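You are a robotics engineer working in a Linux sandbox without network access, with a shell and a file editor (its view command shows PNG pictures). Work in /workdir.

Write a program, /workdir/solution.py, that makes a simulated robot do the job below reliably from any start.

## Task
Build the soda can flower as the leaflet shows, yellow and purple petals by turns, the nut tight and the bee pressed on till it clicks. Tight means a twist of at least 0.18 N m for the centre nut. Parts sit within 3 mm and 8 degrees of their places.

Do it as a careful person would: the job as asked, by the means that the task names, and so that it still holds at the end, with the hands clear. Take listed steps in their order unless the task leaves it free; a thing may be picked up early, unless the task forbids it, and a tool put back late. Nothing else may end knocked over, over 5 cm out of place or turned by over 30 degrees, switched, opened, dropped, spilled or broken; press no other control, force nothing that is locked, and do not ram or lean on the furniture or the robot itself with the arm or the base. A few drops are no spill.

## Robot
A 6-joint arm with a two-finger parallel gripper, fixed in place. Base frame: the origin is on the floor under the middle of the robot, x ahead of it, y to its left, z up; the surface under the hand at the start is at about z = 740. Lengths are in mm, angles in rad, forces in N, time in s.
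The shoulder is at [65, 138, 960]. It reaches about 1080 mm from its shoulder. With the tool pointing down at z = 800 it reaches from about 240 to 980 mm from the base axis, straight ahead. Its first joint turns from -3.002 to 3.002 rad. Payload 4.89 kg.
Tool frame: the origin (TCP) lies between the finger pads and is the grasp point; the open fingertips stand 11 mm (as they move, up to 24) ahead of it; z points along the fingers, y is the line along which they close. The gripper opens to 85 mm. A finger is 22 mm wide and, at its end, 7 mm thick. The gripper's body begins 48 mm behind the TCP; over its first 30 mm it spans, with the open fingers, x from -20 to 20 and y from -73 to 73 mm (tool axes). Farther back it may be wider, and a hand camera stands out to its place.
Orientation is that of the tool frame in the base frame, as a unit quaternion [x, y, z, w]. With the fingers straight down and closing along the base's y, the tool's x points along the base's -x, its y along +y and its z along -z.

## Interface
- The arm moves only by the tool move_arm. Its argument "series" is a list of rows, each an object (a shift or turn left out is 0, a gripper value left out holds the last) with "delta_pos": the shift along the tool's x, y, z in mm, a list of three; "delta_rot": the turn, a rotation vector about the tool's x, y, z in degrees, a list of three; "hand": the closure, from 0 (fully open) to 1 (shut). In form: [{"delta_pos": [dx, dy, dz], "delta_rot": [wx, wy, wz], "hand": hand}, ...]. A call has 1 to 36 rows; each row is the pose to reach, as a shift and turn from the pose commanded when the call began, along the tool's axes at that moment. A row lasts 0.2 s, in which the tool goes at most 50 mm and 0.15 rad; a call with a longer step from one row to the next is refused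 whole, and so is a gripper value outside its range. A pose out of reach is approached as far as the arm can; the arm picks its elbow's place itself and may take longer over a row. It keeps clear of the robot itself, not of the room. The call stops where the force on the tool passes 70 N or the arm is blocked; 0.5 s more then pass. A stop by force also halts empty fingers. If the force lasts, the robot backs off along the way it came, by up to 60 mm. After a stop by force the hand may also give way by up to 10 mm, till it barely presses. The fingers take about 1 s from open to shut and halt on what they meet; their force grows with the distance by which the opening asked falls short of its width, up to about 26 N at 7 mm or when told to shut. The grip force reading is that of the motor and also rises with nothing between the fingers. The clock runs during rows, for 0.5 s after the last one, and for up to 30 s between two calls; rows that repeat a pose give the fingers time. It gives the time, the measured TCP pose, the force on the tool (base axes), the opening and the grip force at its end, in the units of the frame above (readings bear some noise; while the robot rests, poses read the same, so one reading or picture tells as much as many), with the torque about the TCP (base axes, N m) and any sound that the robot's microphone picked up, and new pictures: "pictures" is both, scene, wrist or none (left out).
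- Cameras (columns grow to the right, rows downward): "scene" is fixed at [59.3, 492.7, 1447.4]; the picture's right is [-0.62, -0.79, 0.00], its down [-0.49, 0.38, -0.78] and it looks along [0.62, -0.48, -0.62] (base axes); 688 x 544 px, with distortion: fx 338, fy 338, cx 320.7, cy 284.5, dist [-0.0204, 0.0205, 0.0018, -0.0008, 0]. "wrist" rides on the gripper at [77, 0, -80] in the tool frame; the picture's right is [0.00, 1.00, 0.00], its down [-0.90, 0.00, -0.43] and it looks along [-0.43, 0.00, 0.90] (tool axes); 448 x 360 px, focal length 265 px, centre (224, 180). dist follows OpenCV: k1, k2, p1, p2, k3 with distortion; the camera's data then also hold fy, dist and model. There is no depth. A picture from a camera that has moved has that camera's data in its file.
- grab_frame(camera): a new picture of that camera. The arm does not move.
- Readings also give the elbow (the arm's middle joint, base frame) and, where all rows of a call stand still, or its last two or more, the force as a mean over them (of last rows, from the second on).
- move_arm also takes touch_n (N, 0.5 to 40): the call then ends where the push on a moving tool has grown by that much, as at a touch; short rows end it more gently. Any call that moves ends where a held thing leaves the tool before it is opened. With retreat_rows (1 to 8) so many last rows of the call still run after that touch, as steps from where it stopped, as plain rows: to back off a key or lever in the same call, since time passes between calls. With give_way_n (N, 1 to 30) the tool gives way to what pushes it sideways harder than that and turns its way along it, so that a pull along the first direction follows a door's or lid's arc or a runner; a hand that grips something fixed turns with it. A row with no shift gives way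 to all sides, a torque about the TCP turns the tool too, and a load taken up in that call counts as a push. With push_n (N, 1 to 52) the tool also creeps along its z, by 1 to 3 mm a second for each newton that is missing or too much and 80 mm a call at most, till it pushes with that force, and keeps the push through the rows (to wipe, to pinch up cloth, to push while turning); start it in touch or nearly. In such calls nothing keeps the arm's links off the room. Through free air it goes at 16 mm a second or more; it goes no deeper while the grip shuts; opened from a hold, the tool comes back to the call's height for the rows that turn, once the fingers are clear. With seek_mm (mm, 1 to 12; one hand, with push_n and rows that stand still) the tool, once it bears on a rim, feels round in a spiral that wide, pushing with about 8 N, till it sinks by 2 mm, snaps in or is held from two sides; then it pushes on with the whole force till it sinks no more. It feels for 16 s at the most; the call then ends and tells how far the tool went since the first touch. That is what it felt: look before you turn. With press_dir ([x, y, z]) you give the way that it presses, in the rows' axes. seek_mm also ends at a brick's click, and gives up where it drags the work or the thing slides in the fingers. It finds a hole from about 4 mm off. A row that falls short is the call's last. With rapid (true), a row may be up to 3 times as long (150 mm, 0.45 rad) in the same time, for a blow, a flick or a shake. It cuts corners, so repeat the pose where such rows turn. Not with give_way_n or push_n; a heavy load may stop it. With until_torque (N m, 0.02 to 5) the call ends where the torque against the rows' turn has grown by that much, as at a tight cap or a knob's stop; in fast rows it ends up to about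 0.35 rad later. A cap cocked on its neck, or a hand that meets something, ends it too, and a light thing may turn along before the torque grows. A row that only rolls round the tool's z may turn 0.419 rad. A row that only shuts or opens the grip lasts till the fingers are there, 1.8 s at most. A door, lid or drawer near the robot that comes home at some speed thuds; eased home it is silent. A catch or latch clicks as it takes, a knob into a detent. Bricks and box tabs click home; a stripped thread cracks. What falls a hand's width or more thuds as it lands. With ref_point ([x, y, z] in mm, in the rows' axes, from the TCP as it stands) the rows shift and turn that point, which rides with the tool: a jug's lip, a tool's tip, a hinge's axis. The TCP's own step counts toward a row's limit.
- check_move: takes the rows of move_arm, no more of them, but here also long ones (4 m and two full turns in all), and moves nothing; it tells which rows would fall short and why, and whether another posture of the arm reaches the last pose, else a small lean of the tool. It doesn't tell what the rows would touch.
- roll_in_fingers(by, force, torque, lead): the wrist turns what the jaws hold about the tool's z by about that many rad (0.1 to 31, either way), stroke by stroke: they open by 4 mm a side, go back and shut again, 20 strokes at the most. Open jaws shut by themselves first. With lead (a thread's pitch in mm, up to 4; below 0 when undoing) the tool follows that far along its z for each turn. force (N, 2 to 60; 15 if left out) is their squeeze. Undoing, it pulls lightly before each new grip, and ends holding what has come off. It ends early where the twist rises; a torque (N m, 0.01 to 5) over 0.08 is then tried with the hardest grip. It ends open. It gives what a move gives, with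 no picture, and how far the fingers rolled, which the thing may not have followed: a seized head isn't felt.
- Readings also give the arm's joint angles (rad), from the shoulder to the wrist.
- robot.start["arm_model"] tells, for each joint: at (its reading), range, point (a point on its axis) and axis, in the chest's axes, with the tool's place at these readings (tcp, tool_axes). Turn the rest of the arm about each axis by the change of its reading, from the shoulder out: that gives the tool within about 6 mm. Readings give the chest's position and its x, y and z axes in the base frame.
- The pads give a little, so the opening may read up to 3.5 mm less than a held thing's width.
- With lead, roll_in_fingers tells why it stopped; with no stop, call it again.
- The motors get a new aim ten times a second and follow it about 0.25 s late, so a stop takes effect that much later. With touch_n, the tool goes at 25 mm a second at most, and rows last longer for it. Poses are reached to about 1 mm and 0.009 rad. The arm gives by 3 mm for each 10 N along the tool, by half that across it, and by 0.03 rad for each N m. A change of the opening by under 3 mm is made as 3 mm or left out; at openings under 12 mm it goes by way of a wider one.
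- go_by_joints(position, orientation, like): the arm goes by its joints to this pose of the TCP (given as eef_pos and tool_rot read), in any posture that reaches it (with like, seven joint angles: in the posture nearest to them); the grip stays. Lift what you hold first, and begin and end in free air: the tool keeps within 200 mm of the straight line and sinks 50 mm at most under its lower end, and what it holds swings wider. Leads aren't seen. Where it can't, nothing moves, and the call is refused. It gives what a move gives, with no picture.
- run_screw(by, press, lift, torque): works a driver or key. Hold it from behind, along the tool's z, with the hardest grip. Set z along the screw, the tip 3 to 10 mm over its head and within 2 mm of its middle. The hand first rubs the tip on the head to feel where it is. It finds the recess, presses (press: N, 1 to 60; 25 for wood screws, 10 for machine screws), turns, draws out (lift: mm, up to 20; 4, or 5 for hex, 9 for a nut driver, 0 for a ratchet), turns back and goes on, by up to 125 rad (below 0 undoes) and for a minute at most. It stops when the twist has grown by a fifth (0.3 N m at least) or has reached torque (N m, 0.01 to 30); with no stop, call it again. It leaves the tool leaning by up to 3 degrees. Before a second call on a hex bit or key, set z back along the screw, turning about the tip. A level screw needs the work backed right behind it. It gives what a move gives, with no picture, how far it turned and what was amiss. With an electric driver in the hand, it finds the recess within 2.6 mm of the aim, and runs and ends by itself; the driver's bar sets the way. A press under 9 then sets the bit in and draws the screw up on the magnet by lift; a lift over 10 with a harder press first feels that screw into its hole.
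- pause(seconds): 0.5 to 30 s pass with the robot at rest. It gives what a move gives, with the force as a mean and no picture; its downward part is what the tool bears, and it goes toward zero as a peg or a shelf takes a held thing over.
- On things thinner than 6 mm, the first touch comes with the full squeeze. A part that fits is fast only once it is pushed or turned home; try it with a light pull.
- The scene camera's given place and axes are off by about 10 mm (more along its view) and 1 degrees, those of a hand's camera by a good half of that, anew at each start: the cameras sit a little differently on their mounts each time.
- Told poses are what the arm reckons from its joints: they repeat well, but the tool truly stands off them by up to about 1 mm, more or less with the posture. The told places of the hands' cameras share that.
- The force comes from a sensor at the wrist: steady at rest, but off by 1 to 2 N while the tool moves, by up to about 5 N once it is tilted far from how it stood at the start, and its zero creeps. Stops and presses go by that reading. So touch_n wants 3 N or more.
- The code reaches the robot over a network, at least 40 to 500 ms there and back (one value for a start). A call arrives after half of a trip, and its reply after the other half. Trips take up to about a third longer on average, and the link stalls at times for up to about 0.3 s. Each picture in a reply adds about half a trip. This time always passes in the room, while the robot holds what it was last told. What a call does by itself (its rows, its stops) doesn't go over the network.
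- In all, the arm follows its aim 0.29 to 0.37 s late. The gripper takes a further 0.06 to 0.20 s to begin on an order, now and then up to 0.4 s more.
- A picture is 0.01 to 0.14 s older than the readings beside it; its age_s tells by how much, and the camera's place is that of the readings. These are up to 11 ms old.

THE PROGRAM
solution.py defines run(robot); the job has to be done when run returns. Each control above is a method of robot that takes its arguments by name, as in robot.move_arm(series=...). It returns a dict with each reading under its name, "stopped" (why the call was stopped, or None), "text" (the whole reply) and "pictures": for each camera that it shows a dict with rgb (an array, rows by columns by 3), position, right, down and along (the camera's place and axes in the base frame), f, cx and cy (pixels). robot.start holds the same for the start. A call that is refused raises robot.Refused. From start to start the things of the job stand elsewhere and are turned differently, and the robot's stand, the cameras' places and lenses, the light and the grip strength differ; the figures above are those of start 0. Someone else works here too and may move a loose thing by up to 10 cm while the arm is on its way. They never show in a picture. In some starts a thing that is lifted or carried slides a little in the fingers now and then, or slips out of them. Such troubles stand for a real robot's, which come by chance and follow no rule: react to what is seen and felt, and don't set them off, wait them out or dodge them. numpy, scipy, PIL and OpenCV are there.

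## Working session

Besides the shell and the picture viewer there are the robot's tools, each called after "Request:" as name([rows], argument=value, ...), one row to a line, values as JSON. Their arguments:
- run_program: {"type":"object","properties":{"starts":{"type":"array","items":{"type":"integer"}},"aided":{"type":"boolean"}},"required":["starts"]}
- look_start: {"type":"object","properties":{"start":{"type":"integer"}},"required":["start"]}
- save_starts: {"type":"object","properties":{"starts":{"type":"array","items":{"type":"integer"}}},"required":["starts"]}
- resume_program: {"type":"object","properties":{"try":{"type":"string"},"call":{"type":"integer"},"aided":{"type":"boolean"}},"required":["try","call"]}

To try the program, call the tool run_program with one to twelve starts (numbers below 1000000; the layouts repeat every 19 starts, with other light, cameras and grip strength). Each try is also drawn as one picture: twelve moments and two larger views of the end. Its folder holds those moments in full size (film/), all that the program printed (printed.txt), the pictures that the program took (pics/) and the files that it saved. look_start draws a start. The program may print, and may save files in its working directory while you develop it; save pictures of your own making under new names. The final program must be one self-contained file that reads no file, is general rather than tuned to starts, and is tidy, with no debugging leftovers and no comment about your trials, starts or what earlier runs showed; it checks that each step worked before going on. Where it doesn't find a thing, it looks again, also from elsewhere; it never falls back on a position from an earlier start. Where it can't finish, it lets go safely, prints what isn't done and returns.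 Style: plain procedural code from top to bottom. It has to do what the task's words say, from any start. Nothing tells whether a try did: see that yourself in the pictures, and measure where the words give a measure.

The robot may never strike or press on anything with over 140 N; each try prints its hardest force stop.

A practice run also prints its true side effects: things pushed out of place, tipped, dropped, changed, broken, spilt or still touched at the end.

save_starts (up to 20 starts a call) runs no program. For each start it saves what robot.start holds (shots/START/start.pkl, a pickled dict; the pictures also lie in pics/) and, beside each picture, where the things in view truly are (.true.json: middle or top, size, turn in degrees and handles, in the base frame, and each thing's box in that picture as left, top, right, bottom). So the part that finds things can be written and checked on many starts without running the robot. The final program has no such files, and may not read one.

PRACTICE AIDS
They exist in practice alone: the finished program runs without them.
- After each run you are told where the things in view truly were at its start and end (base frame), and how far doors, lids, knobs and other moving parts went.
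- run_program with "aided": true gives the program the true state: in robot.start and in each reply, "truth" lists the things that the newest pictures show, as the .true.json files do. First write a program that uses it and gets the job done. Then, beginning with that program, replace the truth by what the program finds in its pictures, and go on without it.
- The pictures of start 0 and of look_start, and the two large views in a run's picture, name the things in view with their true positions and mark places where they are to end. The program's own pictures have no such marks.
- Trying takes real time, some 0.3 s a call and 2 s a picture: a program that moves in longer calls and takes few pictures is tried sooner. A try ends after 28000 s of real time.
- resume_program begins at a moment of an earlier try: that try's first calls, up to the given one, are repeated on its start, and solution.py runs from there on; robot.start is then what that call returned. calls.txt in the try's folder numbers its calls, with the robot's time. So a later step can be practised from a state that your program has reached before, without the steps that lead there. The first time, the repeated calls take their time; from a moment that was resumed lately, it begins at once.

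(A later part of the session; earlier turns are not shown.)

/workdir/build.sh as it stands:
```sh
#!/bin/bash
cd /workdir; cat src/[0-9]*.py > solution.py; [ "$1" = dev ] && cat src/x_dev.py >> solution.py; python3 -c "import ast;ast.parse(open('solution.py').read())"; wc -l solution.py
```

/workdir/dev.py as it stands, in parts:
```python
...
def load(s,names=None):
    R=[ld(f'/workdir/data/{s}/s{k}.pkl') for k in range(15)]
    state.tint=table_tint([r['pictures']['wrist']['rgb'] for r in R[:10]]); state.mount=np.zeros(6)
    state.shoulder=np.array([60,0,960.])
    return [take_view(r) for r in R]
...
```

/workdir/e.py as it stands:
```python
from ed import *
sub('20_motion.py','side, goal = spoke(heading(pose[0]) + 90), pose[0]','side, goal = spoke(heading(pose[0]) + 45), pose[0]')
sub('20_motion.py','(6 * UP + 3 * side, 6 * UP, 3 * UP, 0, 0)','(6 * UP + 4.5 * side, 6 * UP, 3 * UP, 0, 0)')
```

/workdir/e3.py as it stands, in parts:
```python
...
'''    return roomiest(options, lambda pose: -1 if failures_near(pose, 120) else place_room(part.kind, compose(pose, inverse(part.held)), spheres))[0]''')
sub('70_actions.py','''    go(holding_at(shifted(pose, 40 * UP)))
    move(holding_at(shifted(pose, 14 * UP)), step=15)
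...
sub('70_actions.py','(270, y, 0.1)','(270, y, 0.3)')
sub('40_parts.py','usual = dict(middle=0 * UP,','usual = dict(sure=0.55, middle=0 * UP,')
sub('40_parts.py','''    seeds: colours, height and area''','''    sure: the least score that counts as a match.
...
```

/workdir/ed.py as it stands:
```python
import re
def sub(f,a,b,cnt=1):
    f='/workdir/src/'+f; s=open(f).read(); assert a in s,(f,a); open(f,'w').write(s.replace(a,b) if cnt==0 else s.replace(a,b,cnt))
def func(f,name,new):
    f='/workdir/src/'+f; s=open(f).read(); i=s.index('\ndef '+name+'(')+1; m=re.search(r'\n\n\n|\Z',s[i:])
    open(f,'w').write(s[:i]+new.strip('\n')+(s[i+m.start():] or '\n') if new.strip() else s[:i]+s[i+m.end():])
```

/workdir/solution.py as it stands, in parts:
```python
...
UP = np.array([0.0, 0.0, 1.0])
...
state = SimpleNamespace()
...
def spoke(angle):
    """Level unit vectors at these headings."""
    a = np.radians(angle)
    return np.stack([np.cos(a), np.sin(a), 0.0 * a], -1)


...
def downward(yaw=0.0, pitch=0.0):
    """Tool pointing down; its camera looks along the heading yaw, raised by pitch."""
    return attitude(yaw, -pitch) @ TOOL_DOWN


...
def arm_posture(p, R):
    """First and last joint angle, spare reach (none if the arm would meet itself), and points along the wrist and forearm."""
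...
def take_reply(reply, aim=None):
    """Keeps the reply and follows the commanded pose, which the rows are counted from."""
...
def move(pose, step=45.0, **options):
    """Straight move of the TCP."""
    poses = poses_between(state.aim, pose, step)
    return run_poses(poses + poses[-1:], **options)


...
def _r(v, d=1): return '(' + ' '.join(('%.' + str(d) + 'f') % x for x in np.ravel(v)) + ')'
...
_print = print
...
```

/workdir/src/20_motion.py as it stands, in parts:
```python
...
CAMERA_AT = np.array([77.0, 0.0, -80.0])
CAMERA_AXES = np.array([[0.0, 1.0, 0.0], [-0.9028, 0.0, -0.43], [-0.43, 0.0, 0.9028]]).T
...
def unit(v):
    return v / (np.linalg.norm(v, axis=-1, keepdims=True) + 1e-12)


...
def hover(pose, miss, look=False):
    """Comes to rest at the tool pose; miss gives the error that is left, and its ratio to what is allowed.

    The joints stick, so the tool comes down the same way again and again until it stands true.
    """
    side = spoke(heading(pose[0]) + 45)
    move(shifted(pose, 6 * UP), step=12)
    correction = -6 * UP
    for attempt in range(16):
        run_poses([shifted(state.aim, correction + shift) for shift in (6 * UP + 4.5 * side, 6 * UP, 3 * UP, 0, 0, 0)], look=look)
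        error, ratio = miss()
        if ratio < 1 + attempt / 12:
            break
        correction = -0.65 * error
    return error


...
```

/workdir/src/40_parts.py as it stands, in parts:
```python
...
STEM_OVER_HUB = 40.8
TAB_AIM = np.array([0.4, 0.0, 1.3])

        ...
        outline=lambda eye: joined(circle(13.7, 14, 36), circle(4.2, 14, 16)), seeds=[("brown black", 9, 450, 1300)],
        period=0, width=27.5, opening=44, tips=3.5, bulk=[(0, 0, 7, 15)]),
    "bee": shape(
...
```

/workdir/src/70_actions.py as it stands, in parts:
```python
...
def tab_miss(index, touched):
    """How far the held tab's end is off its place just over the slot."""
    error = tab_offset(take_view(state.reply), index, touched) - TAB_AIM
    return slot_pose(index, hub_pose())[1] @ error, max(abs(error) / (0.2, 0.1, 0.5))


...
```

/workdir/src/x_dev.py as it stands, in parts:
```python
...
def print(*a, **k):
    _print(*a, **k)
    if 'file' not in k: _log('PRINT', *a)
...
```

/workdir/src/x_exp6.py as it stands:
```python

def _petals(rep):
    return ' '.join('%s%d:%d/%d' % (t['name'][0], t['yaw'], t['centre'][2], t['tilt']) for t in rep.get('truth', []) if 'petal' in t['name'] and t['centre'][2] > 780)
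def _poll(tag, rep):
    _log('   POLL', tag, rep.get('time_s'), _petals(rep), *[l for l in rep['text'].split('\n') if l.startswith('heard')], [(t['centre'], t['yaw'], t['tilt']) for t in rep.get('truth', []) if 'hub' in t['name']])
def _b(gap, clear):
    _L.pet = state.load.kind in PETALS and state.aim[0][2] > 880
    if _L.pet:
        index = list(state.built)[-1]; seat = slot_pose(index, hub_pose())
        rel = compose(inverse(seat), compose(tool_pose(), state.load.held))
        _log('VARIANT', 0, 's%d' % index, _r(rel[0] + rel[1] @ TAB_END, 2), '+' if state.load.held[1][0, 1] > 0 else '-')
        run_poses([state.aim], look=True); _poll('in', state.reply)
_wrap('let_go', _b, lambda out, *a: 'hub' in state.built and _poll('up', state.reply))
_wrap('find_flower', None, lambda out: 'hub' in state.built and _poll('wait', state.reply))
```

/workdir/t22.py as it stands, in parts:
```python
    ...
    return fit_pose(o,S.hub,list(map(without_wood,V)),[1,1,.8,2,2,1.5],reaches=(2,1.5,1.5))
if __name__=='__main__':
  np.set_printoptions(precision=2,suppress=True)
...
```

```bash
cd /workdir && python3 - <<'E'
import pickle,glob,numpy as np
r=pickle.load(open('runs/059_start4/r012.pkl','rb')) if glob.glob('runs/059_start4/r012.pkl') else None
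fs=sorted(glob.glob('runs/059_start4/r*.pkl'))
r=pickle.load(open(fs[5],'rb')); print({k:v for k,v in r.items() if k not in('pictures','truth')}); print({k:v for k,v in r['pictures']['wrist'].items() if k!='rgb'})
key=[k for k in r if 'joint' in k][0]
for f in fs[4:18]:
    r=pickle.load(open(f,'rb')); print(f[-7:-4],r['eef_pos'],r[key],np.round(r['pictures']['wrist']['position'],2))
J=np.array([pickle.load(open(f,'rb'))[key] for f in glob.glob('runs/038*/r*.pkl')])
for j in range(7):
    qs=np.linspace(0.0011,0.004,30000); a=np.array([abs(np.exp(2j*np.pi*J[:,j]/q).mean()) for q in qs]); print(j,len(J),qs[a.argmax()],2*np.pi/qs[a.argmax()],a.max())
E
```

```text
{'stopped': None, 'text': "time_s: 728.6\neef_pos: [701.4, -187.7, 937.7]\ntool_rot: [0.994, 0.105, -0.002, -0.004]\nwrist_force: [0.3, 0.5, -0.4]\nmean force: [0.47, 0.47, -0.24]\nwrist_torque: [-0.07, 0.04, 0.01]\nfinger_gap: 12.8\ngripper_force: 40.6\njoint angles: [-0.489, 0.482, 0.0, 1.499, 1.972, 1.566, 2.442]\nelbow: [237.1, -86.0, 1337.0]\njoints allow a turn about the tool's z of: [0.524, -5.411]\nchest position: [-0.2, 0.1, 960.0]\nchest axes: [[1.0, 0.0, 0.0], [0.0, 1.0, 0.0], [0.0, 0.0, 1.0]]", 'time_s': 728.6, 'eef_pos': [701.4, -187.7, 937.7], 'tool_rot': [0.994, 0.105, -0.002, -0.004], 'wrist_force': [0.3, 0.5, -0.4], 'mean force': [0.47, 0.47, -0.24], 'wrist_torque': [-0.07, 0.04, 0.01], 'finger_gap': 12.8, 'gripper_force': 40.6, 'joint angles': [-0.489, 0.482, 0.0, 1.499, 1.972, 1.566, 2.442], 'elbow': [237.1, -86.0, 1337.0], "joints allow a turn about the tool's z of": [0.524, -5.411], 'chest position': [-0.2, 0.1, 960.0], 'chest axes': [[1.0, 0.0, 0.0], [0.0, 1.0, 0.0], [0.0, 0.0, 1.0]], 'mount': array([ 3.28265931,  0.75385181, -0.572645  , -0.2119737 , -0.26699371,
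       -0.22742079]), 'tint': array([-0.08053875, -0.17531109], dtype=float32)}
{'position': array([ 777. , -171.4, 1016.9]), 'right': array([ 0.2096, -0.9777, -0.0094]), 'down': array([-0.8802, -0.1929,  0.4337]), 'along': array([-0.4258, -0.0826, -0.901 ]), 'f': 264.7, 'cx': 224.0, 'cy': 180.0, 'age_s': 0.115}
017 [701.0, -187.2, 937.9] [-0.487, 0.48, 0.0, 1.501, 1.972, 1.566, 2.442] [ 776.4 -170.7 1017.2]
018 [701.4, -187.7, 937.7] [-0.489, 0.482, 0.0, 1.499, 1.972, 1.566, 2.442] [ 777.  -171.4 1016.9]
019 [701.4, -186.7, 938.5] [-0.487, 0.48, 0.0, 1.499, 1.97, 1.566, 2.443] [ 776.9 -170.4 1017.6]
020 [702.0, -187.8, 937.7] [-0.489, 0.482, 0.0, 1.497, 1.97, 1.566, 2.442] [ 777.4 -171.4 1017. ]
021 [701.6, -186.8, 938.0] [-0.487, 0.482, 0.0, 1.497, 1.97, 1.566, 2.443] [ 777.2 -170.5 1017.3]
022 [701.7, -187.6, 938.5] [-0.489, 0.482, 0.0, 1.497, 1.97, 1.566, 2.442] [ 777.2 -171.2 1017.6]
023 [701.8, -186.6, 937.8] [-0.487, 0.482, 0.0, 1.497, 1.97, 1.566, 2.443] [ 777.1 -170.8 1017.1]
024 [701.9, -186.7, 937.9] [-0.487, 0.482, 0.0, 1.497, 1.97, 1.566, 2.443] [ 777.2 -170.8 1017.2]
025 [701.8, -187.4, 937.9] [-0.489, 0.482, 0.0, 1.497, 1.97, 1.566, 2.442] [ 777.3 -170.9 1017. ]
026 [702.2, -187.2, 937.9] [-0.487, 0.483, 0.0, 1.496, 1.97, 1.566, 2.443] [ 777.7 -170.7 1017. ]
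027 [701.6, -187.2, 938.5] [-0.487, 0.482, 0.0, 1.497, 1.97, 1.566, 2.442] [ 777.  -170.9 1017.7]
031 [701.5, -187.0, 933.1] [-0.487, 0.487, 0.0, 1.504, 1.983, 1.566, 2.442] [ 776.9 -171.  1012.3]
032 [702.7, -186.8, 932.9] [-0.487, 0.489, 0.0, 1.503, 1.981, 1.566, 2.443] [ 777.8 -170.5 1012.2]
033 [703.4, -186.7, 932.9] [-0.485, 0.49, 0.0, 1.499, 1.981, 1.566, 2.445] [ 778.8 -170.3 1012.1]
0 2186 0.001745368178939298 3599.919709203148 0.5186330555847503
1 2186 0.0017452715090503015 3600.119107312199 0.5570920526124333
2 2186 0.0011 5711.9866428905325 1.0
3 2186 0.0023417247241574717 2683.1442835110397 0.5437947906698735
4 2186 0.0023417247241574717 2683.1442835110397 0.5332958520798967
5 2186 0.0017455615187172905 3599.5209792415258 0.5460255779800629
6 2186 0.0023416280542684757 2683.2550522813294 0.5390419529511724
```

```bash
cd /workdir && ls shots/* | head -5; python3 - <<'E'
import pickle,glob,numpy as np
s=pickle.load(open(sorted(glob.glob('shots/*/start.pkl'))[0],'rb'))
print(s['arm_model']); print(s['eef_pos'],s['joint angles'],s['chest position'],s['chest axes'])
E
```

```text
shots/0:
pics
start.pkl

shots/1:
{'at': [-0.03787, 0.13771, 0.0, 1.7195, 1.85825, 1.57202, -0.03718], 'range': [[-2.96706, 2.96706], [-1.65806, 1.95477], [0.0, 0.0], [0.03491, 2.86234], [-1.15192, 4.76475], [-2.96706, 2.96706], [-3.05433, 3.05433]], 'point': [[60.0, 0.0, 0.0], [65.2, 137.9, 0.0], [65.2, 137.9, 0.0], [118.6, 4.8, 421.0], [494.3, -9.5, 310.2], [499.1, 117.4, 310.2], [599.2, 113.5, 210.3]], 'axis': [[0.0, 0.0, 1.0], [0.0379, 0.9993, 0.0], [0.0, 0.0, 0.0], [0.0379, 0.9993, 0.0], [-0.0379, -0.9993, 0.0], [-0.9993, 0.0379, -0.001], [0.001, -0.0013, -1.0]], 'slides': [False, False, False, False, False, False, False], 'tcp': [599.3, 113.3, 68.3], 'tool_axes': [[-1.0, 0.0008,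 -0.001], [0.0008, 1.0, -0.0013], [0.001, -0.0013, -1.0]]}
[599.4, 113.7, 1028.2] [-0.038, 0.138, 0.0, 1.719, 1.859, 1.573, -0.037] [-0.1, 0.0, 960.1] [[1.0, 0.0004, 0.0], [-0.0004, 1.0, 0.0], [0.0, 0.0, 1.0]]
```

```bash
cd /workdir && cat > t62.py <<'E'
from dev import *
def fk_make(M):
    at,P,A=np.array(M['at']),np.array(M['point']),np.array(M['axis'])
    def fk(q):
        p,R=np.array(M['tcp']),np.array(M['tool_axes']).T
        for j in range(6,-1,-1):
            if j==2: continue
            T=Rotation.from_rotvec(unit(A[j])*(q[j]-at[j])).as_matrix(); p=P[j]+T@(p-P[j]); R=T@R
        return p+[0,0,960],Rotation.from_matrix(R).as_matrix()
    return fk
M=pickle.load(open('shots/4/start.pkl','rb'))['arm_model']; fk=fk_make(M); Q=np.radians(0.1); idx=[0,1,3,4,5,6]
def ik(p,R,q):
    q=np.array(q,float)
    for _ in range(3):
        p0,R0=fk(q); e=np.r_[p-p0,Rotation.from_matrix(R@R0.T).as_rotvec()]; J=[]
        for j in idx:
            d=q.copy(); d[j]+=1e-5; p1,R1=fk(d); J.append(np.r_[p1-p0,Rotation.from_matrix(R1@R0.T).as_rotvec()]/1e-5)
        q[idx]+=np.linalg.solve(np.array(J).T,e)
    return q
def joints(r):
    w=r['pictures']['wrist']; R=Rotation.from_matrix(np.column_stack([w['right'],w['down'],w['along']])@CAMERA_AXES.T).as_matrix()
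    p=(np.array(r['eef_pos'])+np.array(w['position'])-R@CAMERA_AT)/2
    return ik(p,R,r['joint angles'])[idx]/Q, np.round(np.array(r['joint angles'])[idx]/Q)
if __name__=='__main__':
    np.set_printoptions(precision=2,suppress=True,linewidth=150)
    for f in sorted(glob.glob('runs/059_start4/r*.pkl'))[4:15]+sorted(glob.glob('runs/059_start4/r*.pkl'))[25:29]:
        c,n=joints(pickle.load(open(f,'rb'))); print(f[-7:-4],c,c-n)
    D=np.array([np.subtract(*joints(pickle.load(open(f,'rb')))) for f in glob.glob('runs/038_start4/r*.pkl')+glob.glob('runs/037_start4/r*.pkl')])
    for j in range(6): print(j,np.histogram(D[:,j],np.arange(-1,1.01,.1))[0])
E
python3 t62.py
```

```text
017 [-279.24  275.14  859.83 1129.83  897.44 1399.84] [-0.24  0.14 -0.17 -0.17  0.44  0.84]
018 [-279.51  276.16  858.58 1129.41  897.43 1399.47] [ 0.49  0.16 -0.42 -0.59  0.43  0.47]
019 [-278.76  275.33  858.66 1128.63  897.37 1400.51] [ 0.24  0.33 -0.34 -0.37  0.37  0.51]
020 [-279.38  276.67  857.79 1129.33  897.29 1399.86] [ 0.62  0.67 -0.21  0.33  0.29  0.86]
021 [-278.73  275.86  858.52 1129.15  897.43 1400.28] [ 0.27 -0.14  0.52  0.15  0.43  0.28]
022 [-279.31  275.97  857.71 1128.42  897.34 1399.81] [ 0.69 -0.03 -0.29 -0.58  0.34  0.81]
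023 [-278.78  276.01  858.64 1129.52  897.33 1400.18] [0.22 0.01 0.64 0.52 0.33 0.18]
024 [-278.78  276.1   858.35 1129.31  897.33 1400.18] [0.22 0.1  0.35 0.31 0.33 0.18]
025 [-279.12  276.27  858.27 1129.43  897.22 1399.98] [0.88 0.27 0.27 0.43 0.22 0.98]
026 [-278.8   276.68  857.65 1129.24  897.21 1400.3 ] [ 0.2  -0.32  0.65  0.24  0.21  0.3 ]
027 [-279.09  275.62  858.2  1128.64  897.4  1399.91] [-0.09 -0.38  0.2  -0.36  0.4   0.91]
044 [-280.76  273.08  863.56 1135.04  894.16 1398.18] [0.24 0.08 0.56 0.04 0.16 0.18]
045 [-281.1   272.66  864.37 1135.42  894.16 1397.84] [-0.1  -0.34  0.37 -0.58  0.16  0.84]
046 [-280.7   273.58  862.61 1134.55  894.19 1398.24] [ 0.3   0.58 -0.39 -0.45  0.19  0.24]
047 [-280.87  273.21  863.59 1135.21  894.16 1398.06] [0.13 0.21 0.59 0.21 0.16 0.06]
0 [ 0  0  0  0  0  0  7 16 26 55 45 55 46 55 48 41 42 24 12  6]
1 [ 0  0  2  5  6 30 37 35 46 46 45 58 50 40 34 20 10  6  6  4]
2 [ 0  0  0  1  2  5 17 28 28 38 35 38 41 38 45 45 41 26 19  9]
3 [ 0  2  1  5  6  8 19 31 36 35 37 33 47 51 32 43 48 17 10  9]
4 [ 0  0  1  3  8 18 18 38 39 43 53 51 50 51 40 31 17 16  4  1]
5 [ 0  0  0  0  0  0  0  0  2  8 27 42 34 51 41 38 48 64 43 38]
```

```bash
cd /workdir && cat > src/x_exp10.py <<'E'

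def _run(robot):
    state.robot, state.shoulder, state.load = robot, np.array(robot.start["chest position"]) + [60, 0, 0], None
    state.mount = state.tint = None
    take_reply(robot.start)
    rng = np.random.default_rng(1); out = []
    for P, yaw in (((700, -180, 1010), -168), ((520, 60, 1010), 60)):
        move((np.array(P, float), downward(yaw))); R = state.aim[1]
        j = arm_posture(*state.aim)[0]; X, Y = spoke(j), spoke(j + 90)
        V = {'A': [6 * UP + 3.2 * (X + Y), 6 * UP, 3 * UP, 0 * UP],
             'B': [10 * UP + 7 * (X + Y), 0 * UP],
             'C': [20 * UP + 14 * (X + Y), 0 * UP],
             'D': [14 * UP + 12 * Y, 14 * UP + 12 * Y, 14 * UP, 14 * UP, 0 * UP],
             'E': [8 * UP + 6 * Y, 6 * UP + 4.5 * Y, 4 * UP + 3 * Y, 2 * UP + 1.5 * Y, 0 * UP],
             'F': [4 * UP + 3 * Y] + [(4 * UP + 3 * Y) * s for s in np.linspace(1, 0, 11)],
             'G': [12 * UP + 9 * Y, 12 * UP + 9 * Y, 0 * UP],
             'H': [5 * UP + 4 * Y, 5 * UP + 4 * Y, 0 * UP]}
        here = 0 * UP
        for name, way in V.items():
            E = []
            for k in range(14):
                target = rng.uniform(-0.7, 0.7, 3)
                rows = [{'delta_pos': (R.T @ (target - here + w)).tolist()} for w in way + [0 * UP] * 2]; here = target
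                r = robot.move_arm(series=rows); p = np.array(r['eef_pos'])
                r = robot.move_arm(series=[{'delta_pos': (R.T @ (-2.4 * UP)).tolist()}] * 2); here = here - 2.4 * UP; p2 = np.array(r['eef_pos'])
                E.append(np.r_[(p - P - target) @ np.array([X, Y, UP]).T, (p2 - p) @ np.array([X, Y, UP]).T])
            E = np.array(E); out.append((name, E))
            _print(name, 'mean', _r(E.mean(0), 2), 'sd', _r(E.std(0), 2))
    _pk.dump(out, open('e.pkl', 'wb'))
E
./build.sh dev; cat src/x_exp10.py >> solution.py
```

```text
1756 solution.py
```

Request:
run_program(starts=[8], aided=true)

```text
start 8: the program ran to its end; ended at 776 s after 450 calls; force stops 0; side effects: none; picture: runs/060_start8/film.png
truly, at the start (base frame, mm): stem stand middle [657.0, -150.0, 837.0], turned 91.0 degrees; bamboo spacer middle [450.0, -165.0, 748.0], turned 148.0 degrees; collar with leaves middle [792.0, -527.0, 747.0], turned -162.0 degrees; bamboo spacer middle [500.0, -326.0, 748.0], turned -83.0 degrees; collar with leaves middle [839.0, -411.0, 747.0], turned 0.0 degrees; bamboo spacer middle [377.0, -300.0, 748.0], turned 44.0 degrees; five-pointed calyx middle [563.0, -500.0, 748.0], turned -82.0 degrees; slotted hub middle [597.0, -332.0, 753.0], turned -100.0 degrees; can bottom dome middle [408.0, -79.0, 748.0], turned 156.0 degrees; yellow petal middle [376.0, 196.0, 743.0], turned 142.0 degrees; yellow petal middle [554.0, 197.0, 761.0], turned 0.0 degrees; yellow petal middle [457.0, 203.0, 743.0], turned 91.0 degrees; yellow petal middle [554.0, 113.0, 761.0], turned 0.0 degrees; yellow petal middle [447.0, 35.0, 743.0], turned -62.0 degrees; purple petal middle [663.0, 230.0, 761.0], turned 0.0 degrees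; purple petal middle [663.0, 188.0, 761.0], turned 0.0 degrees
truly, at the end (base frame, mm): stem stand middle [657.0, -150.0, 837.0], turned 91.0 degrees; bamboo spacer middle [450.0, -165.0, 748.0], turned 148.0 degrees; collar with leaves middle [792.0, -527.0, 747.0], turned -162.0 degrees; bamboo spacer middle [500.0, -326.0, 748.0], turned -83.0 degrees; collar with leaves middle [839.0, -411.0, 747.0], turned 0.0 degrees; bamboo spacer middle [377.0, -300.0, 748.0], turned 44.0 degrees; five-pointed calyx middle [563.0, -500.0, 748.0], turned -82.0 degrees; slotted hub middle [597.0, -332.0, 753.0], turned -100.0 degrees; can bottom dome middle [408.0, -79.0, 748.0], turned 156.0 degrees; yellow petal middle [376.0, 196.0, 743.0], turned 142.0 degrees; yellow petal middle [554.0, 197.0, 761.0], turned 0.0 degrees; yellow petal middle [457.0, 203.0, 743.0], turned 91.0 degrees; yellow petal middle [554.0, 113.0, 761.0], turned 0.0 degrees; yellow petal middle [447.0, 35.0, 743.0], turned -62.0 degrees; purple petal middle [663.0, 230.0, 761.0], turned 0.0 degrees; purple petal middle [663.0, 188.0, 761.0], turned 0.0 degrees
A mean (0.02 -0.21 -0.10 -0.00 0.02 -2.22) sd (0.24 0.21 0.22 0.12 0.11 0.47)
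B mean (-0.06 0.10 0.03 0.04 -0.07 -2.32) sd (0.24 0.26 0.29 0.25 0.26 0.49)
C mean (0.14 0.32 -0.01 -0.05 -0.06 -2.21) sd (0.31 0.30 0.16 0.23 0.40 0.23)
D mean (0.26 0.06 0.04 0.04 0.00 -2.34) sd (0.29 0.17 0.21 0.14 0.16 0.56)
E mean (0.34 0.39 -0.08 0.06 0.04 -2.18) sd (0.29 0.23 0.23 0.12 0.11 0.40)
F mean (0.22 0.24 0.18 0.08 -0.04 -2.61) sd (0.27 0.36 0.44 0.34 0.20 0.62)
G mean (0.08 0.12 -0.06 0.08 0.03 -2.03) sd (0.23 0.15 0.24 0.13 0.16 0.14)
H mean (0.11 0.23 -0.12 -0.04 -0.09 -2.44) sd (0.27 0.36 0.30 0.16 0.29 0.50)
A mean (-0.25 -0.67 -2.10 0.06 0.06 -2.39) sd (0.24 0.14 0.20 0.20 0.10 0.42)
B mean (-0.06 -0.36 -1.99 -0.05 0.01 -2.51) sd (0.29 0.21 0.30 0.27 0.26 0.47)
C mean (-0.24 -0.23 -2.11 0.07 0.03 -2.39) sd (0.22 0.24 0.20 0.19 0.25 0.44)
D mean (-0.17 -0.29 -2.16 -0.03 -0.06 -2.53) sd (0.24 0.16 0.21 0.19 0.19 0.45)
E mean (-0.26 -0.33 -2.22 0.13 -0.03 -2.23) sd (0.21 0.24 0.21 0.28 0.16 0.41)
F mean (0.15 -0.06 -2.27 -0.05 -0.13 -2.35) sd (0.21 0.30 0.34 0.18 0.35 0.49)
G mean (-0.09 -0.31 -2.12 0.04 0.04 -2.32) sd (0.23 0.27 0.32 0.33 0.26 0.52)
H mean (0.01 -0.39 -2.10 0.01 -0.07 -2.41) sd (0.20 0.23 0.24 0.22 0.28 0.41)
calls 450 time 776.3
```

```bash
cd /workdir
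python3 - <<'E'
import sys; sys.path.insert(0,'/workdir')
from ed import *
sub('20_motion.py','correction = -0.65 * error','correction = -error * max(0.25, 0.8 / (1 + attempt))')
sub('70_actions.py','(0.2, 0.1, 0.5)','(0.18, 0.15, 0.7)')
sub('40_parts.py','width=27.5, opening=44, tips=3.5','width=27.5, opening=44, tips=6.5')
sub('40_parts.py','np.array([0.4, 0.0, 1.3])','np.array([0.35, 0.0, 1.3])')
E
./build.sh dev; cat src/x_exp9.py src/x_exp6.py >> solution.py
```

```text
1756 solution.py
```

Request:
run_program(starts=[8,0,12,13,24,29,44,53], aided=true)

```text
start 8: the program ran to its end; ended at 1243 s after 635 calls; force stops 0; side effects: none; picture: runs/061_start8/film.png
truly, at the start (base frame, mm): stem stand middle [657.0, -150.0, 837.0], turned 91.0 degrees; bamboo spacer middle [450.0, -165.0, 748.0], turned 148.0 degrees; collar with leaves middle [792.0, -527.0, 747.0], turned -162.0 degrees; bamboo spacer middle [500.0, -326.0, 748.0], turned -83.0 degrees; collar with leaves middle [839.0, -411.0, 747.0], turned 0.0 degrees; bamboo spacer middle [377.0, -300.0, 748.0], turned 44.0 degrees; five-pointed calyx middle [563.0, -500.0, 748.0], turned -82.0 degrees; slotted hub middle [597.0, -332.0, 753.0], turned -100.0 degrees; can bottom dome middle [408.0, -79.0, 748.0], turned 156.0 degrees; yellow petal middle [376.0, 196.0, 743.0], turned 142.0 degrees; yellow petal middle [554.0, 197.0, 761.0], turned 0.0 degrees; yellow petal middle [457.0, 203.0, 743.0], turned 91.0 degrees; yellow petal middle [554.0, 113.0, 761.0], turned 0.0 degrees; yellow petal middle [447.0, 35.0, 743.0], turned -62.0 degrees; purple petal middle [663.0, 230.0, 761.0], turned 0.0 degrees; purple petal middle [663.0, 188.0, 761.0], turned 0.0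 degrees
truly, at the end (base frame, mm): stem stand middle [657.0, -150.0, 837.0], turned 91.0 degrees; bamboo spacer middle [656.0, -151.0, 800.0], turned 176.0 degrees; collar with leaves middle [657.0, -150.0, 842.0], turned 164.0 degrees; collar with leaves middle [656.0, -150.0, 814.0], turned 8.0 degrees; slotted hub middle [656.0, -151.0, 892.0], turned -79.0 degrees; can bottom dome middle [408.0, -79.0, 748.0], turned 156.0 degrees; yellow petal middle [434.0, -152.0, 754.0], turned 68.0 degrees; yellow petal middle [726.0, -249.0, 754.0], turned -44.0 degrees; yellow petal middle [723.0, -114.0, 894.0], turned 29.0 degrees; yellow petal middle [748.0, -113.0, 768.0], turned -6.0 degrees; yellow petal middle [385.0, -166.0, 754.0], turned -156.0 degrees; purple petal middle [663.0, 230.0, 761.0], turned 0.0 degrees; purple petal middle [663.0, 188.0, 761.0], turned 0.0 degrees; purple petal middle [671.0, -225.0, 894.0], turned -78.0 degrees; purple petal middle [601.0, -98.0, 894.0], turned 137.0 degrees; purple petal middle [734.0, -200.0, 757.0], turned 67.0 degrees
Setback: the leaves is not where it was
Setback: no yellow is in sight
Not done from the yellow on: end of experiment
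calls 635 time 1242.8

start 0: the program ran to its end; ended at 985 s after 529 calls; force stops 0; side effects: none; picture: runs/061_start0/film.png
truly, at the start (base frame, mm): stem stand middle [643.0, -8.0, 837.0], turned 180.0 degrees; bamboo spacer middle [499.0, -87.0, 748.0], turned 174.0 degrees; collar with leaves middle [671.0, -193.0, 747.0], turned 175.0 degrees; bamboo spacer middle [621.0, -293.0, 748.0], turned -22.0 degrees; collar with leaves middle [786.0, -262.0, 747.0], turned -2.0 degrees; bamboo spacer middle [648.0, -128.0, 748.0], turned -71.0 degrees; five-pointed calyx middle [726.0, -428.0, 748.0], turned -70.0 degrees; slotted hub middle [498.0, -240.0, 753.0], turned -83.0 degrees; can bottom dome middle [488.0, -353.0, 748.0], turned 68.0 degrees; yellow petal middle [484.0, 287.0, 761.0], turned 16.0 degrees; yellow petal middle [495.0, 246.0, 761.0], turned 16.0 degrees; yellow petal middle [506.0, 206.0, 761.0], turned 16.0 degrees; yellow petal middle [518.0, 165.0, 761.0], turned 16.0 degrees; yellow petal middle [529.0, 125.0, 761.0], turned 16.0 degrees; purple petal middle [862.0, 261.0, 743.0], turned -27.0 degrees; purple petal middle [679.0, 247.0, 761.0], turned 0.0 degrees
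truly, at the end (base frame, mm): stem stand middle [643.0, -8.0, 837.0], turned 180.0 degrees; collar with leaves middle [642.0, -9.0, 814.0], turned -176.0 degrees; collar with leaves middle [642.0, -8.0, 842.0], turned 2.0 degrees; slotted hub middle [643.0, -9.0, 892.0], turned -66.0 degrees; can bottom dome middle [488.0, -353.0, 748.0], turned 68.0 degrees; yellow petal middle [628.0, -63.0, 925.0], turned -111.0 degrees; yellow petal middle [612.0, 60.0, 894.0], turned 115.0 degrees; yellow petal middle [709.0, -46.0, 894.0], turned -30.0 degrees; yellow petal middle [421.0, -180.0, 754.0], turned -159.0 degrees; yellow petal middle [699.0, 43.0, 894.0], turned 42.0 degrees; purple petal middle [862.0, 261.0, 743.0], turned -27.0 degrees; purple petal middle [679.0, 247.0, 761.0], turned 0.0 degrees; purple petal middle [679.0, 205.0, 761.0], turned 0.0 degrees; purple petal middle [679.0, 163.0, 761.0], turned 0.0 degrees; purple petal middle [698.0, -161.0, 754.0], turned -33.0 degrees; centre nut middle [391.0, -145.0, 747.0], turned 156.0 degrees
Setback: the hub is not where it was
Setback: no yellow is in sight
Not done from the yellow on: end of experiment
calls 529 time 984.7

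start 12: the program ran to its end; ended at 1730 s after 824 calls; force stops 0; side effects: none; picture: runs/061_start12/film.png
truly, at the start (base frame, mm): stem stand middle [725.0, 13.0, 837.0], turned 23.0 degrees; bamboo spacer middle [645.0, -253.0, 748.0], turned -40.0 degrees; collar with leaves middle [776.0, -326.0, 747.0], turned 88.0 degrees; bamboo spacer middle [821.0, -152.0, 748.0], turned 17.0 degrees; collar with leaves middle [964.0, -188.0, 747.0], turned 65.0 degrees; bamboo spacer middle [554.0, -182.0, 748.0], turned -169.0 degrees; five-pointed calyx middle [473.0, -121.0, 748.0], turned -79.0 degrees; slotted hub middle [667.0, -162.0, 753.0], turned -175.0 degrees; can bottom dome middle [890.0, -345.0, 748.0], turned 157.0 degrees; yellow petal middle [647.0, 408.0, 761.0], turned -9.0 degrees; yellow petal middle [640.0, 367.0, 761.0], turned -9.0 degrees; yellow petal middle [633.0, 325.0, 761.0], turned -9.0 degrees; yellow petal middle [627.0, 284.0, 761.0], turned -9.0 degrees; yellow petal middle [507.0, 116.0, 743.0], turned 114.0 degrees; purple petal middle [795.0, 378.0, 761.0], turned 1.0 degrees; purple petal middle [796.0, 336.0, 761.0], turned 1.0 degrees
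truly, at the end (base frame, mm): stem stand middle [725.0, 14.0, 837.0], turned 22.0 degrees; collar with leaves middle [726.0, 14.0, 815.0], turned -173.0 degrees; collar with leaves middle [725.0, 14.0, 843.0], turned 6.0 degrees; slotted hub middle [725.0, 13.0, 893.0], turned -175.0 degrees; can bottom dome middle [725.0, 14.0, 901.0], turned 179.0 degrees; yellow petal middle [660.0, 52.0, 896.0], turned 149.0 degrees; yellow petal middle [800.0, 20.0, 896.0], turned 5.0 degrees; yellow petal middle [668.0, -36.0, 896.0], turned -139.0 degrees; yellow petal middle [754.0, -56.0, 896.0], turned -67.0 degrees; yellow petal middle [742.0, 87.0, 896.0], turned 77.0 degrees; purple petal middle [708.0, -60.0, 896.0], turned -103.0 degrees; purple petal middle [782.0, 63.0, 896.0], turned 41.0 degrees; purple petal middle [650.0, 7.0, 896.0], turned -175.0 degrees; purple petal middle [790.0, -25.0, 896.0], turned -31.0 degrees; purple petal middle [695.0, 83.0, 896.0], turned 113.0 degrees; centre nut middle [725.0, 14.0, 915.0], turned -175.0 degrees
The flower is built.
calls 824 time 1729.7

start 13: the program ran to its end; ended at 1779 s after 822 calls; force stops 0; side effects: none; picture: runs/061_start13/film.png
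truly, at the start (base frame, mm): stem stand middle [593.0, -90.0, 837.0], turned -91.0 degrees; bamboo spacer middle [519.0, -244.0, 748.0], turned 126.0 degrees; collar with leaves middle [791.0, -408.0, 747.0], turned 34.0 degrees; bamboo spacer middle [735.0, -298.0, 748.0], turned -164.0 degrees; collar with leaves middle [725.0, -112.0, 747.0], turned 73.0 degrees; bamboo spacer middle [626.0, -188.0, 748.0], turned 58.0 degrees; five-pointed calyx middle [351.0, -252.0, 748.0], turned -98.0 degrees; slotted hub middle [609.0, -270.0, 753.0], turned -90.0 degrees; can bottom dome middle [570.0, -398.0, 748.0], turned -125.0 degrees; yellow petal middle [452.0, 268.0, 743.0], turned -115.0 degrees; yellow petal middle [564.0, 264.0, 761.0], turned 5.0 degrees; yellow petal middle [567.0, 222.0, 761.0], turned 5.0 degrees; yellow petal middle [571.0, 181.0, 761.0], turned 5.0 degrees; yellow petal middle [360.0, 7.0, 743.0], turned -14.0 degrees; purple petal middle [829.0, 294.0, 743.0], turned -4.0 degrees; purple petal middle [714.0, 195.0, 761.0], turned -13.0 degrees
truly, at the end (base frame, mm): stem stand middle [593.0, -90.0, 837.0], turned -91.0 degrees; bamboo spacer middle [592.0, -90.0, 828.0], turned 128.0 degrees; collar with leaves middle [593.0, -90.0, 843.0], turned -9.0 degrees; collar with leaves middle [592.0, -90.0, 815.0], turned 173.0 degrees; bamboo spacer middle [592.0, -90.0, 800.0], turned 74.0 degrees; slotted hub middle [593.0, -90.0, 893.0], turned -79.0 degrees; can bottom dome middle [592.0, -90.0, 902.0], turned -93.0 degrees; yellow petal middle [561.0, -158.0, 896.0], turned -115.0 degrees; yellow petal middle [578.0, -16.0, 896.0], turned 101.0 degrees; yellow petal middle [648.0, -141.0, 896.0], turned -43.0 degrees; yellow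 petal middle [518.0, -81.0, 896.0], turned 173.0 degrees; yellow petal middle [658.0, -52.0, 896.0], turned 30.0 degrees; purple petal middle [527.0, -127.0, 896.0], turned -150.0 degrees; purple petal middle [668.0, -98.0, 896.0], turned -7.0 degrees; purple petal middle [537.0, -39.0, 896.0], turned 137.0 degrees; purple petal middle [607.0, -164.0, 896.0], turned -79.0 degrees
The flower is built.
calls 822 time 1779.1

start 24: the program ran to its end; ended at 415 s after 175 calls; force stops 0; side effects: none; picture: runs/061_start24/film.png
truly, at the start (base frame, mm): stem stand middle [746.0, -55.0, 837.0], turned 93.0 degrees; bamboo spacer middle [538.0, -312.0, 748.0], turned 129.0 degrees; collar with leaves middle [432.0, -147.0, 747.0], turned 39.0 degrees; bamboo spacer middle [725.0, -388.0, 748.0], turned -31.0 degrees; collar with leaves middle [784.0, -336.0, 747.0], turned -172.0 degrees; bamboo spacer middle [946.0, -363.0, 748.0], turned 66.0 degrees; five-pointed calyx middle [680.0, -479.0, 748.0], turned 170.0 degrees; slotted hub middle [732.0, -215.0, 753.0], turned -35.0 degrees; can bottom dome middle [569.0, -375.0, 748.0], turned 107.0 degrees; yellow petal middle [483.0, 320.0, 743.0], turned 180.0 degrees; yellow petal middle [388.0, 174.0, 743.0], turned -125.0 degrees; yellow petal middle [604.0, 205.0, 761.0], turned 0.0 degrees; yellow petal middle [604.0, 163.0, 761.0], turned 0.0 degrees; yellow petal middle [538.0, 9.0, 743.0], turned -34.0 degrees; purple petal middle [640.0, 345.0, 736.0], turned 65.0 degrees; purple petal middle [781.0, 276.0, 761.0], turned 0.0 degrees
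truly, at the end (base frame, mm): stem stand middle [746.0, -55.0, 837.0], turned 93.0 degrees; bamboo spacer middle [745.0, -55.0, 800.0], turned 105.0 degrees; collar with leaves middle [746.0, -56.0, 815.0], turned -1.0 degrees; bamboo spacer middle [746.0, -55.0, 828.0], turned 3.0 degrees; collar with leaves middle [797.0, -234.0, 747.0], turned -113.0 degrees; bamboo spacer middle [946.0, -363.0, 748.0], turned 66.0 degrees; five-pointed calyx middle [680.0, -479.0, 748.0], turned 170.0 degrees; slotted hub middle [732.0, -215.0, 753.0], turned -35.0 degrees; can bottom dome middle [569.0, -375.0, 748.0], turned 107.0 degrees; yellow petal middle [483.0, 320.0, 743.0], turned 180.0 degrees; yellow petal middle [388.0, 174.0, 743.0], turned -125.0 degrees; yellow petal middle [604.0, 205.0, 761.0], turned 0.0 degrees; yellow petal middle [604.0, 163.0, 761.0], turned 0.0 degrees; yellow petal middle [538.0, 9.0, 743.0], turned -34.0 degrees; purple petal middle [640.0, 345.0, 736.0], turned 65.0 degrees; purple petal middle [781.0, 276.0, 761.0], turned 0.0 degrees
Setback: the leaves slipped out of the fingers
Setback: the leaves cannot be gripped where it lies
Setback: the leaves cannot be gripped where it lies
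Setback: the leaves cannot be gripped where it lies
Setback: the leaves cannot be gripped where it lies
Not done from the leaves on: the leaves cannot be gripped where it lies
calls 175 time 414.4

start 29: the program ran to its end; ended at 906 s after 488 calls; force stops 0; side effects: flower purple3 is still touched; picture: runs/061_start29/film.png
truly, at the start (base frame, mm): stem stand middle [855.0, -119.0, 837.0], turned 174.0 degrees; bamboo spacer middle [763.0, 23.0, 748.0], turned -35.0 degrees; collar with leaves middle [708.0, -49.0, 747.0], turned 93.0 degrees; bamboo spacer middle [708.0, -514.0, 748.0], turned -165.0 degrees; collar with leaves middle [903.0, -405.0, 747.0], turned -92.0 degrees; bamboo spacer middle [498.0, -480.0, 748.0], turned 149.0 degrees; five-pointed calyx middle [711.0, -201.0, 748.0], turned -19.0 degrees; slotted hub middle [701.0, -328.0, 753.0], turned -102.0 degrees; yellow petal middle [704.0, 228.0, 761.0], turned 2.0 degrees; yellow petal middle [706.0, 186.0, 761.0], turned 2.0 degrees; yellow petal middle [573.0, 174.0, 743.0], turned 56.0 degrees; yellow petal middle [708.0, 102.0, 761.0], turned 2.0 degrees; yellow petal middle [587.0, -10.0, 743.0], turned 126.0 degrees; purple petal middle [876.0, 233.0, 761.0], turned -20.0 degrees; purple petal middle [861.0, 194.0, 761.0], turned -20.0 degrees; purple petal middle [847.0, 154.0, 761.0], turned -20.0 degrees
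truly, at the end (base frame, mm): stem stand middle [855.0, -119.0, 837.0], turned 174.0 degrees; bamboo spacer middle [854.0, -119.0, 800.0], turned -44.0 degrees; collar with leaves middle [854.0, -119.0, 814.0], turned -179.0 degrees; bamboo spacer middle [854.0, -119.0, 828.0], turned -152.0 degrees; collar with leaves middle [855.0, -119.0, 842.0], turned 0.0 degrees; slotted hub middle [854.0, -119.0, 892.0], turned -73.0 degrees; can bottom dome middle [776.0, -570.0, 748.0], turned 11.0 degrees; yellow petal middle [916.0, -76.0, 895.0], turned 35.0 degrees; yellow petal middle [830.0, -190.0, 895.0], turned -109.0 degrees; yellow petal middle [779.0, -118.0, 895.0], turned 179.0 degrees; yellow petal middle [915.0, -164.0, 895.0], turned -37.0 degrees; yellow petal middle [832.0, -47.0, 895.0], turned 107.0 degrees; purple petal middle [876.0, 233.0, 761.0], turned -20.0 degrees; purple petal middle [862.0, 194.0, 761.0], turned -20.0 degrees; purple petal middle [847.0, 154.0, 761.0], turned -20.0 degrees; purple petal middle [863.0, -149.0, 1031.0], turned -74.0 degrees
Setback: the stem is not where it was
Not done from the purple on: end of experiment
calls 488 time 906.0

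start 44: the program ran to its end; ended at 1815 s after 785 calls; force stops 0; side effects: none; picture: runs/061_start44/film.png
truly, at the start (base frame, mm): stem stand middle [648.0, -180.0, 837.0], turned 92.0 degrees; bamboo spacer middle [561.0, -431.0, 748.0], turned -9.0 degrees; collar with leaves middle [722.0, -337.0, 747.0], turned -89.0 degrees; bamboo spacer middle [427.0, -166.0, 748.0], turned -77.0 degrees; collar with leaves middle [856.0, -370.0, 747.0], turned -79.0 degrees; bamboo spacer middle [528.0, -159.0, 748.0], turned -115.0 degrees; five-pointed calyx middle [635.0, -533.0, 748.0], turned -90.0 degrees; slotted hub middle [553.0, -340.0, 753.0], turned -11.0 degrees; can bottom dome middle [436.0, -252.0, 748.0], turned -75.0 degrees; yellow petal middle [558.0, 257.0, 761.0], turned 1.0 degrees; yellow petal middle [559.0, 215.0, 761.0], turned 1.0 degrees; yellow petal middle [560.0, 173.0, 761.0], turned 1.0 degrees; yellow petal middle [575.0, -1.0, 743.0], turned 98.0 degrees; yellow petal middle [561.0, 89.0, 761.0], turned 1.0 degrees; purple petal middle [722.0, 270.0, 743.0], turned 173.0 degrees; purple petal middle [679.0, 197.0, 761.0], turned 0.0 degrees
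truly, at the end (base frame, mm): stem stand middle [648.0, -180.0, 837.0], turned 92.0 degrees; collar with leaves middle [648.0, -179.0, 815.0], turned -27.0 degrees; bamboo spacer middle [648.0, -179.0, 828.0], turned -84.0 degrees; collar with leaves middle [648.0, -179.0, 843.0], turned 157.0 degrees; bamboo spacer middle [647.0, -179.0, 800.0], turned -108.0 degrees; slotted hub middle [648.0, -179.0, 893.0], turned 22.0 degrees; can bottom dome middle [648.0, -180.0, 901.0], turned -53.0 degrees; yellow petal middle [600.0, -121.0, 896.0], turned 130.0 degrees; yellow petal middle [721.0, -198.0, 896.0], turned -14.0 degrees; yellow petal middle [577.0, -207.0, 894.0], turned -158.0 degrees; yellow petal middle [689.0, -115.0, 894.0], turned 58.0 degrees; yellow petal middle [653.0, -255.0, 894.0], turned -86.0 degrees; purple petal middle [643.0, -104.0, 896.0], turned 94.0 degrees; purple petal middle [575.0, -161.0, 896.0], turned 166.0 degrees; purple petal middle [608.0, -243.0, 896.0], turned -122.0 degrees; purple petal middle [719.0, -151.0, 894.0], turned 22.0 degrees
The flower is built.
calls 785 time 1815.1

start 53: the program ran to its end; ended at 1535 s after 710 calls; force stops 0; side effects: none; picture: runs/061_start53/film.png
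truly, at the start (base frame, mm): stem stand middle [769.0, -92.0, 837.0], turned 162.0 degrees; bamboo spacer middle [563.0, -534.0, 748.0], turned -121.0 degrees; collar with leaves middle [604.0, -272.0, 747.0], turned -85.0 degrees; bamboo spacer middle [654.0, -349.0, 748.0], turned 44.0 degrees; collar with leaves middle [813.0, -238.0, 747.0], turned 178.0 degrees; bamboo spacer middle [571.0, -64.0, 748.0], turned 6.0 degrees; five-pointed calyx middle [795.0, -489.0, 748.0], turned -149.0 degrees; slotted hub middle [742.0, -333.0, 753.0], turned -97.0 degrees; can bottom dome middle [410.0, -308.0, 748.0], turned 30.0 degrees; yellow petal middle [446.0, 119.0, 743.0], turned 18.0 degrees; yellow petal middle [654.0, 197.0, 761.0], turned 0.0 degrees; yellow petal middle [654.0, 155.0, 761.0], turned 0.0 degrees; yellow petal middle [654.0, 113.0, 761.0], turned 0.0 degrees; yellow petal middle [654.0, 71.0, 761.0], turned 0.0 degrees; purple petal middle [799.0, 224.0, 761.0], turned -13.0 degrees; purple petal middle [790.0, 183.0, 761.0], turned -13.0 degrees
truly, at the end (base frame, mm): stem stand middle [769.0, -92.0, 837.0], turned 162.0 degrees; collar with leaves middle [768.0, -93.0, 842.0], turned -3.0 degrees; bamboo spacer middle [768.0, -92.0, 828.0], turned 50.0 degrees; collar with leaves middle [769.0, -93.0, 814.0], turned -174.0 degrees; bamboo spacer middle [768.0, -93.0, 800.0], turned -1.0 degrees; slotted hub middle [768.0, -93.0, 892.0], turned -71.0 degrees; can bottom dome middle [410.0, -308.0, 748.0], turned 30.0 degrees; yellow petal middle [744.0, -21.0, 895.0], turned 109.0 degrees; yellow petal middle [746.0, -164.0, 895.0], turned -107.0 degrees; yellow petal middle [830.0, -136.0, 895.0], turned -35.0 degrees; yellow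 petal middle [692.0, -94.0, 894.0], turned -179.0 degrees; yellow petal middle [829.0, -47.0, 894.0], turned 37.0 degrees; purple petal middle [844.0, -92.0, 895.0], turned 1.0 degrees; purple petal middle [708.0, -138.0, 895.0], turned -143.0 degrees; purple petal middle [793.0, -165.0, 894.0], turned -71.0 degrees; purple petal middle [791.0, -20.0, 894.0], turned 73.0 degrees
Setback: the hub is not where it was
Setback: the purple is not where it was
Not done from the purple on: end of experiment
calls 710 time 1534.3
```

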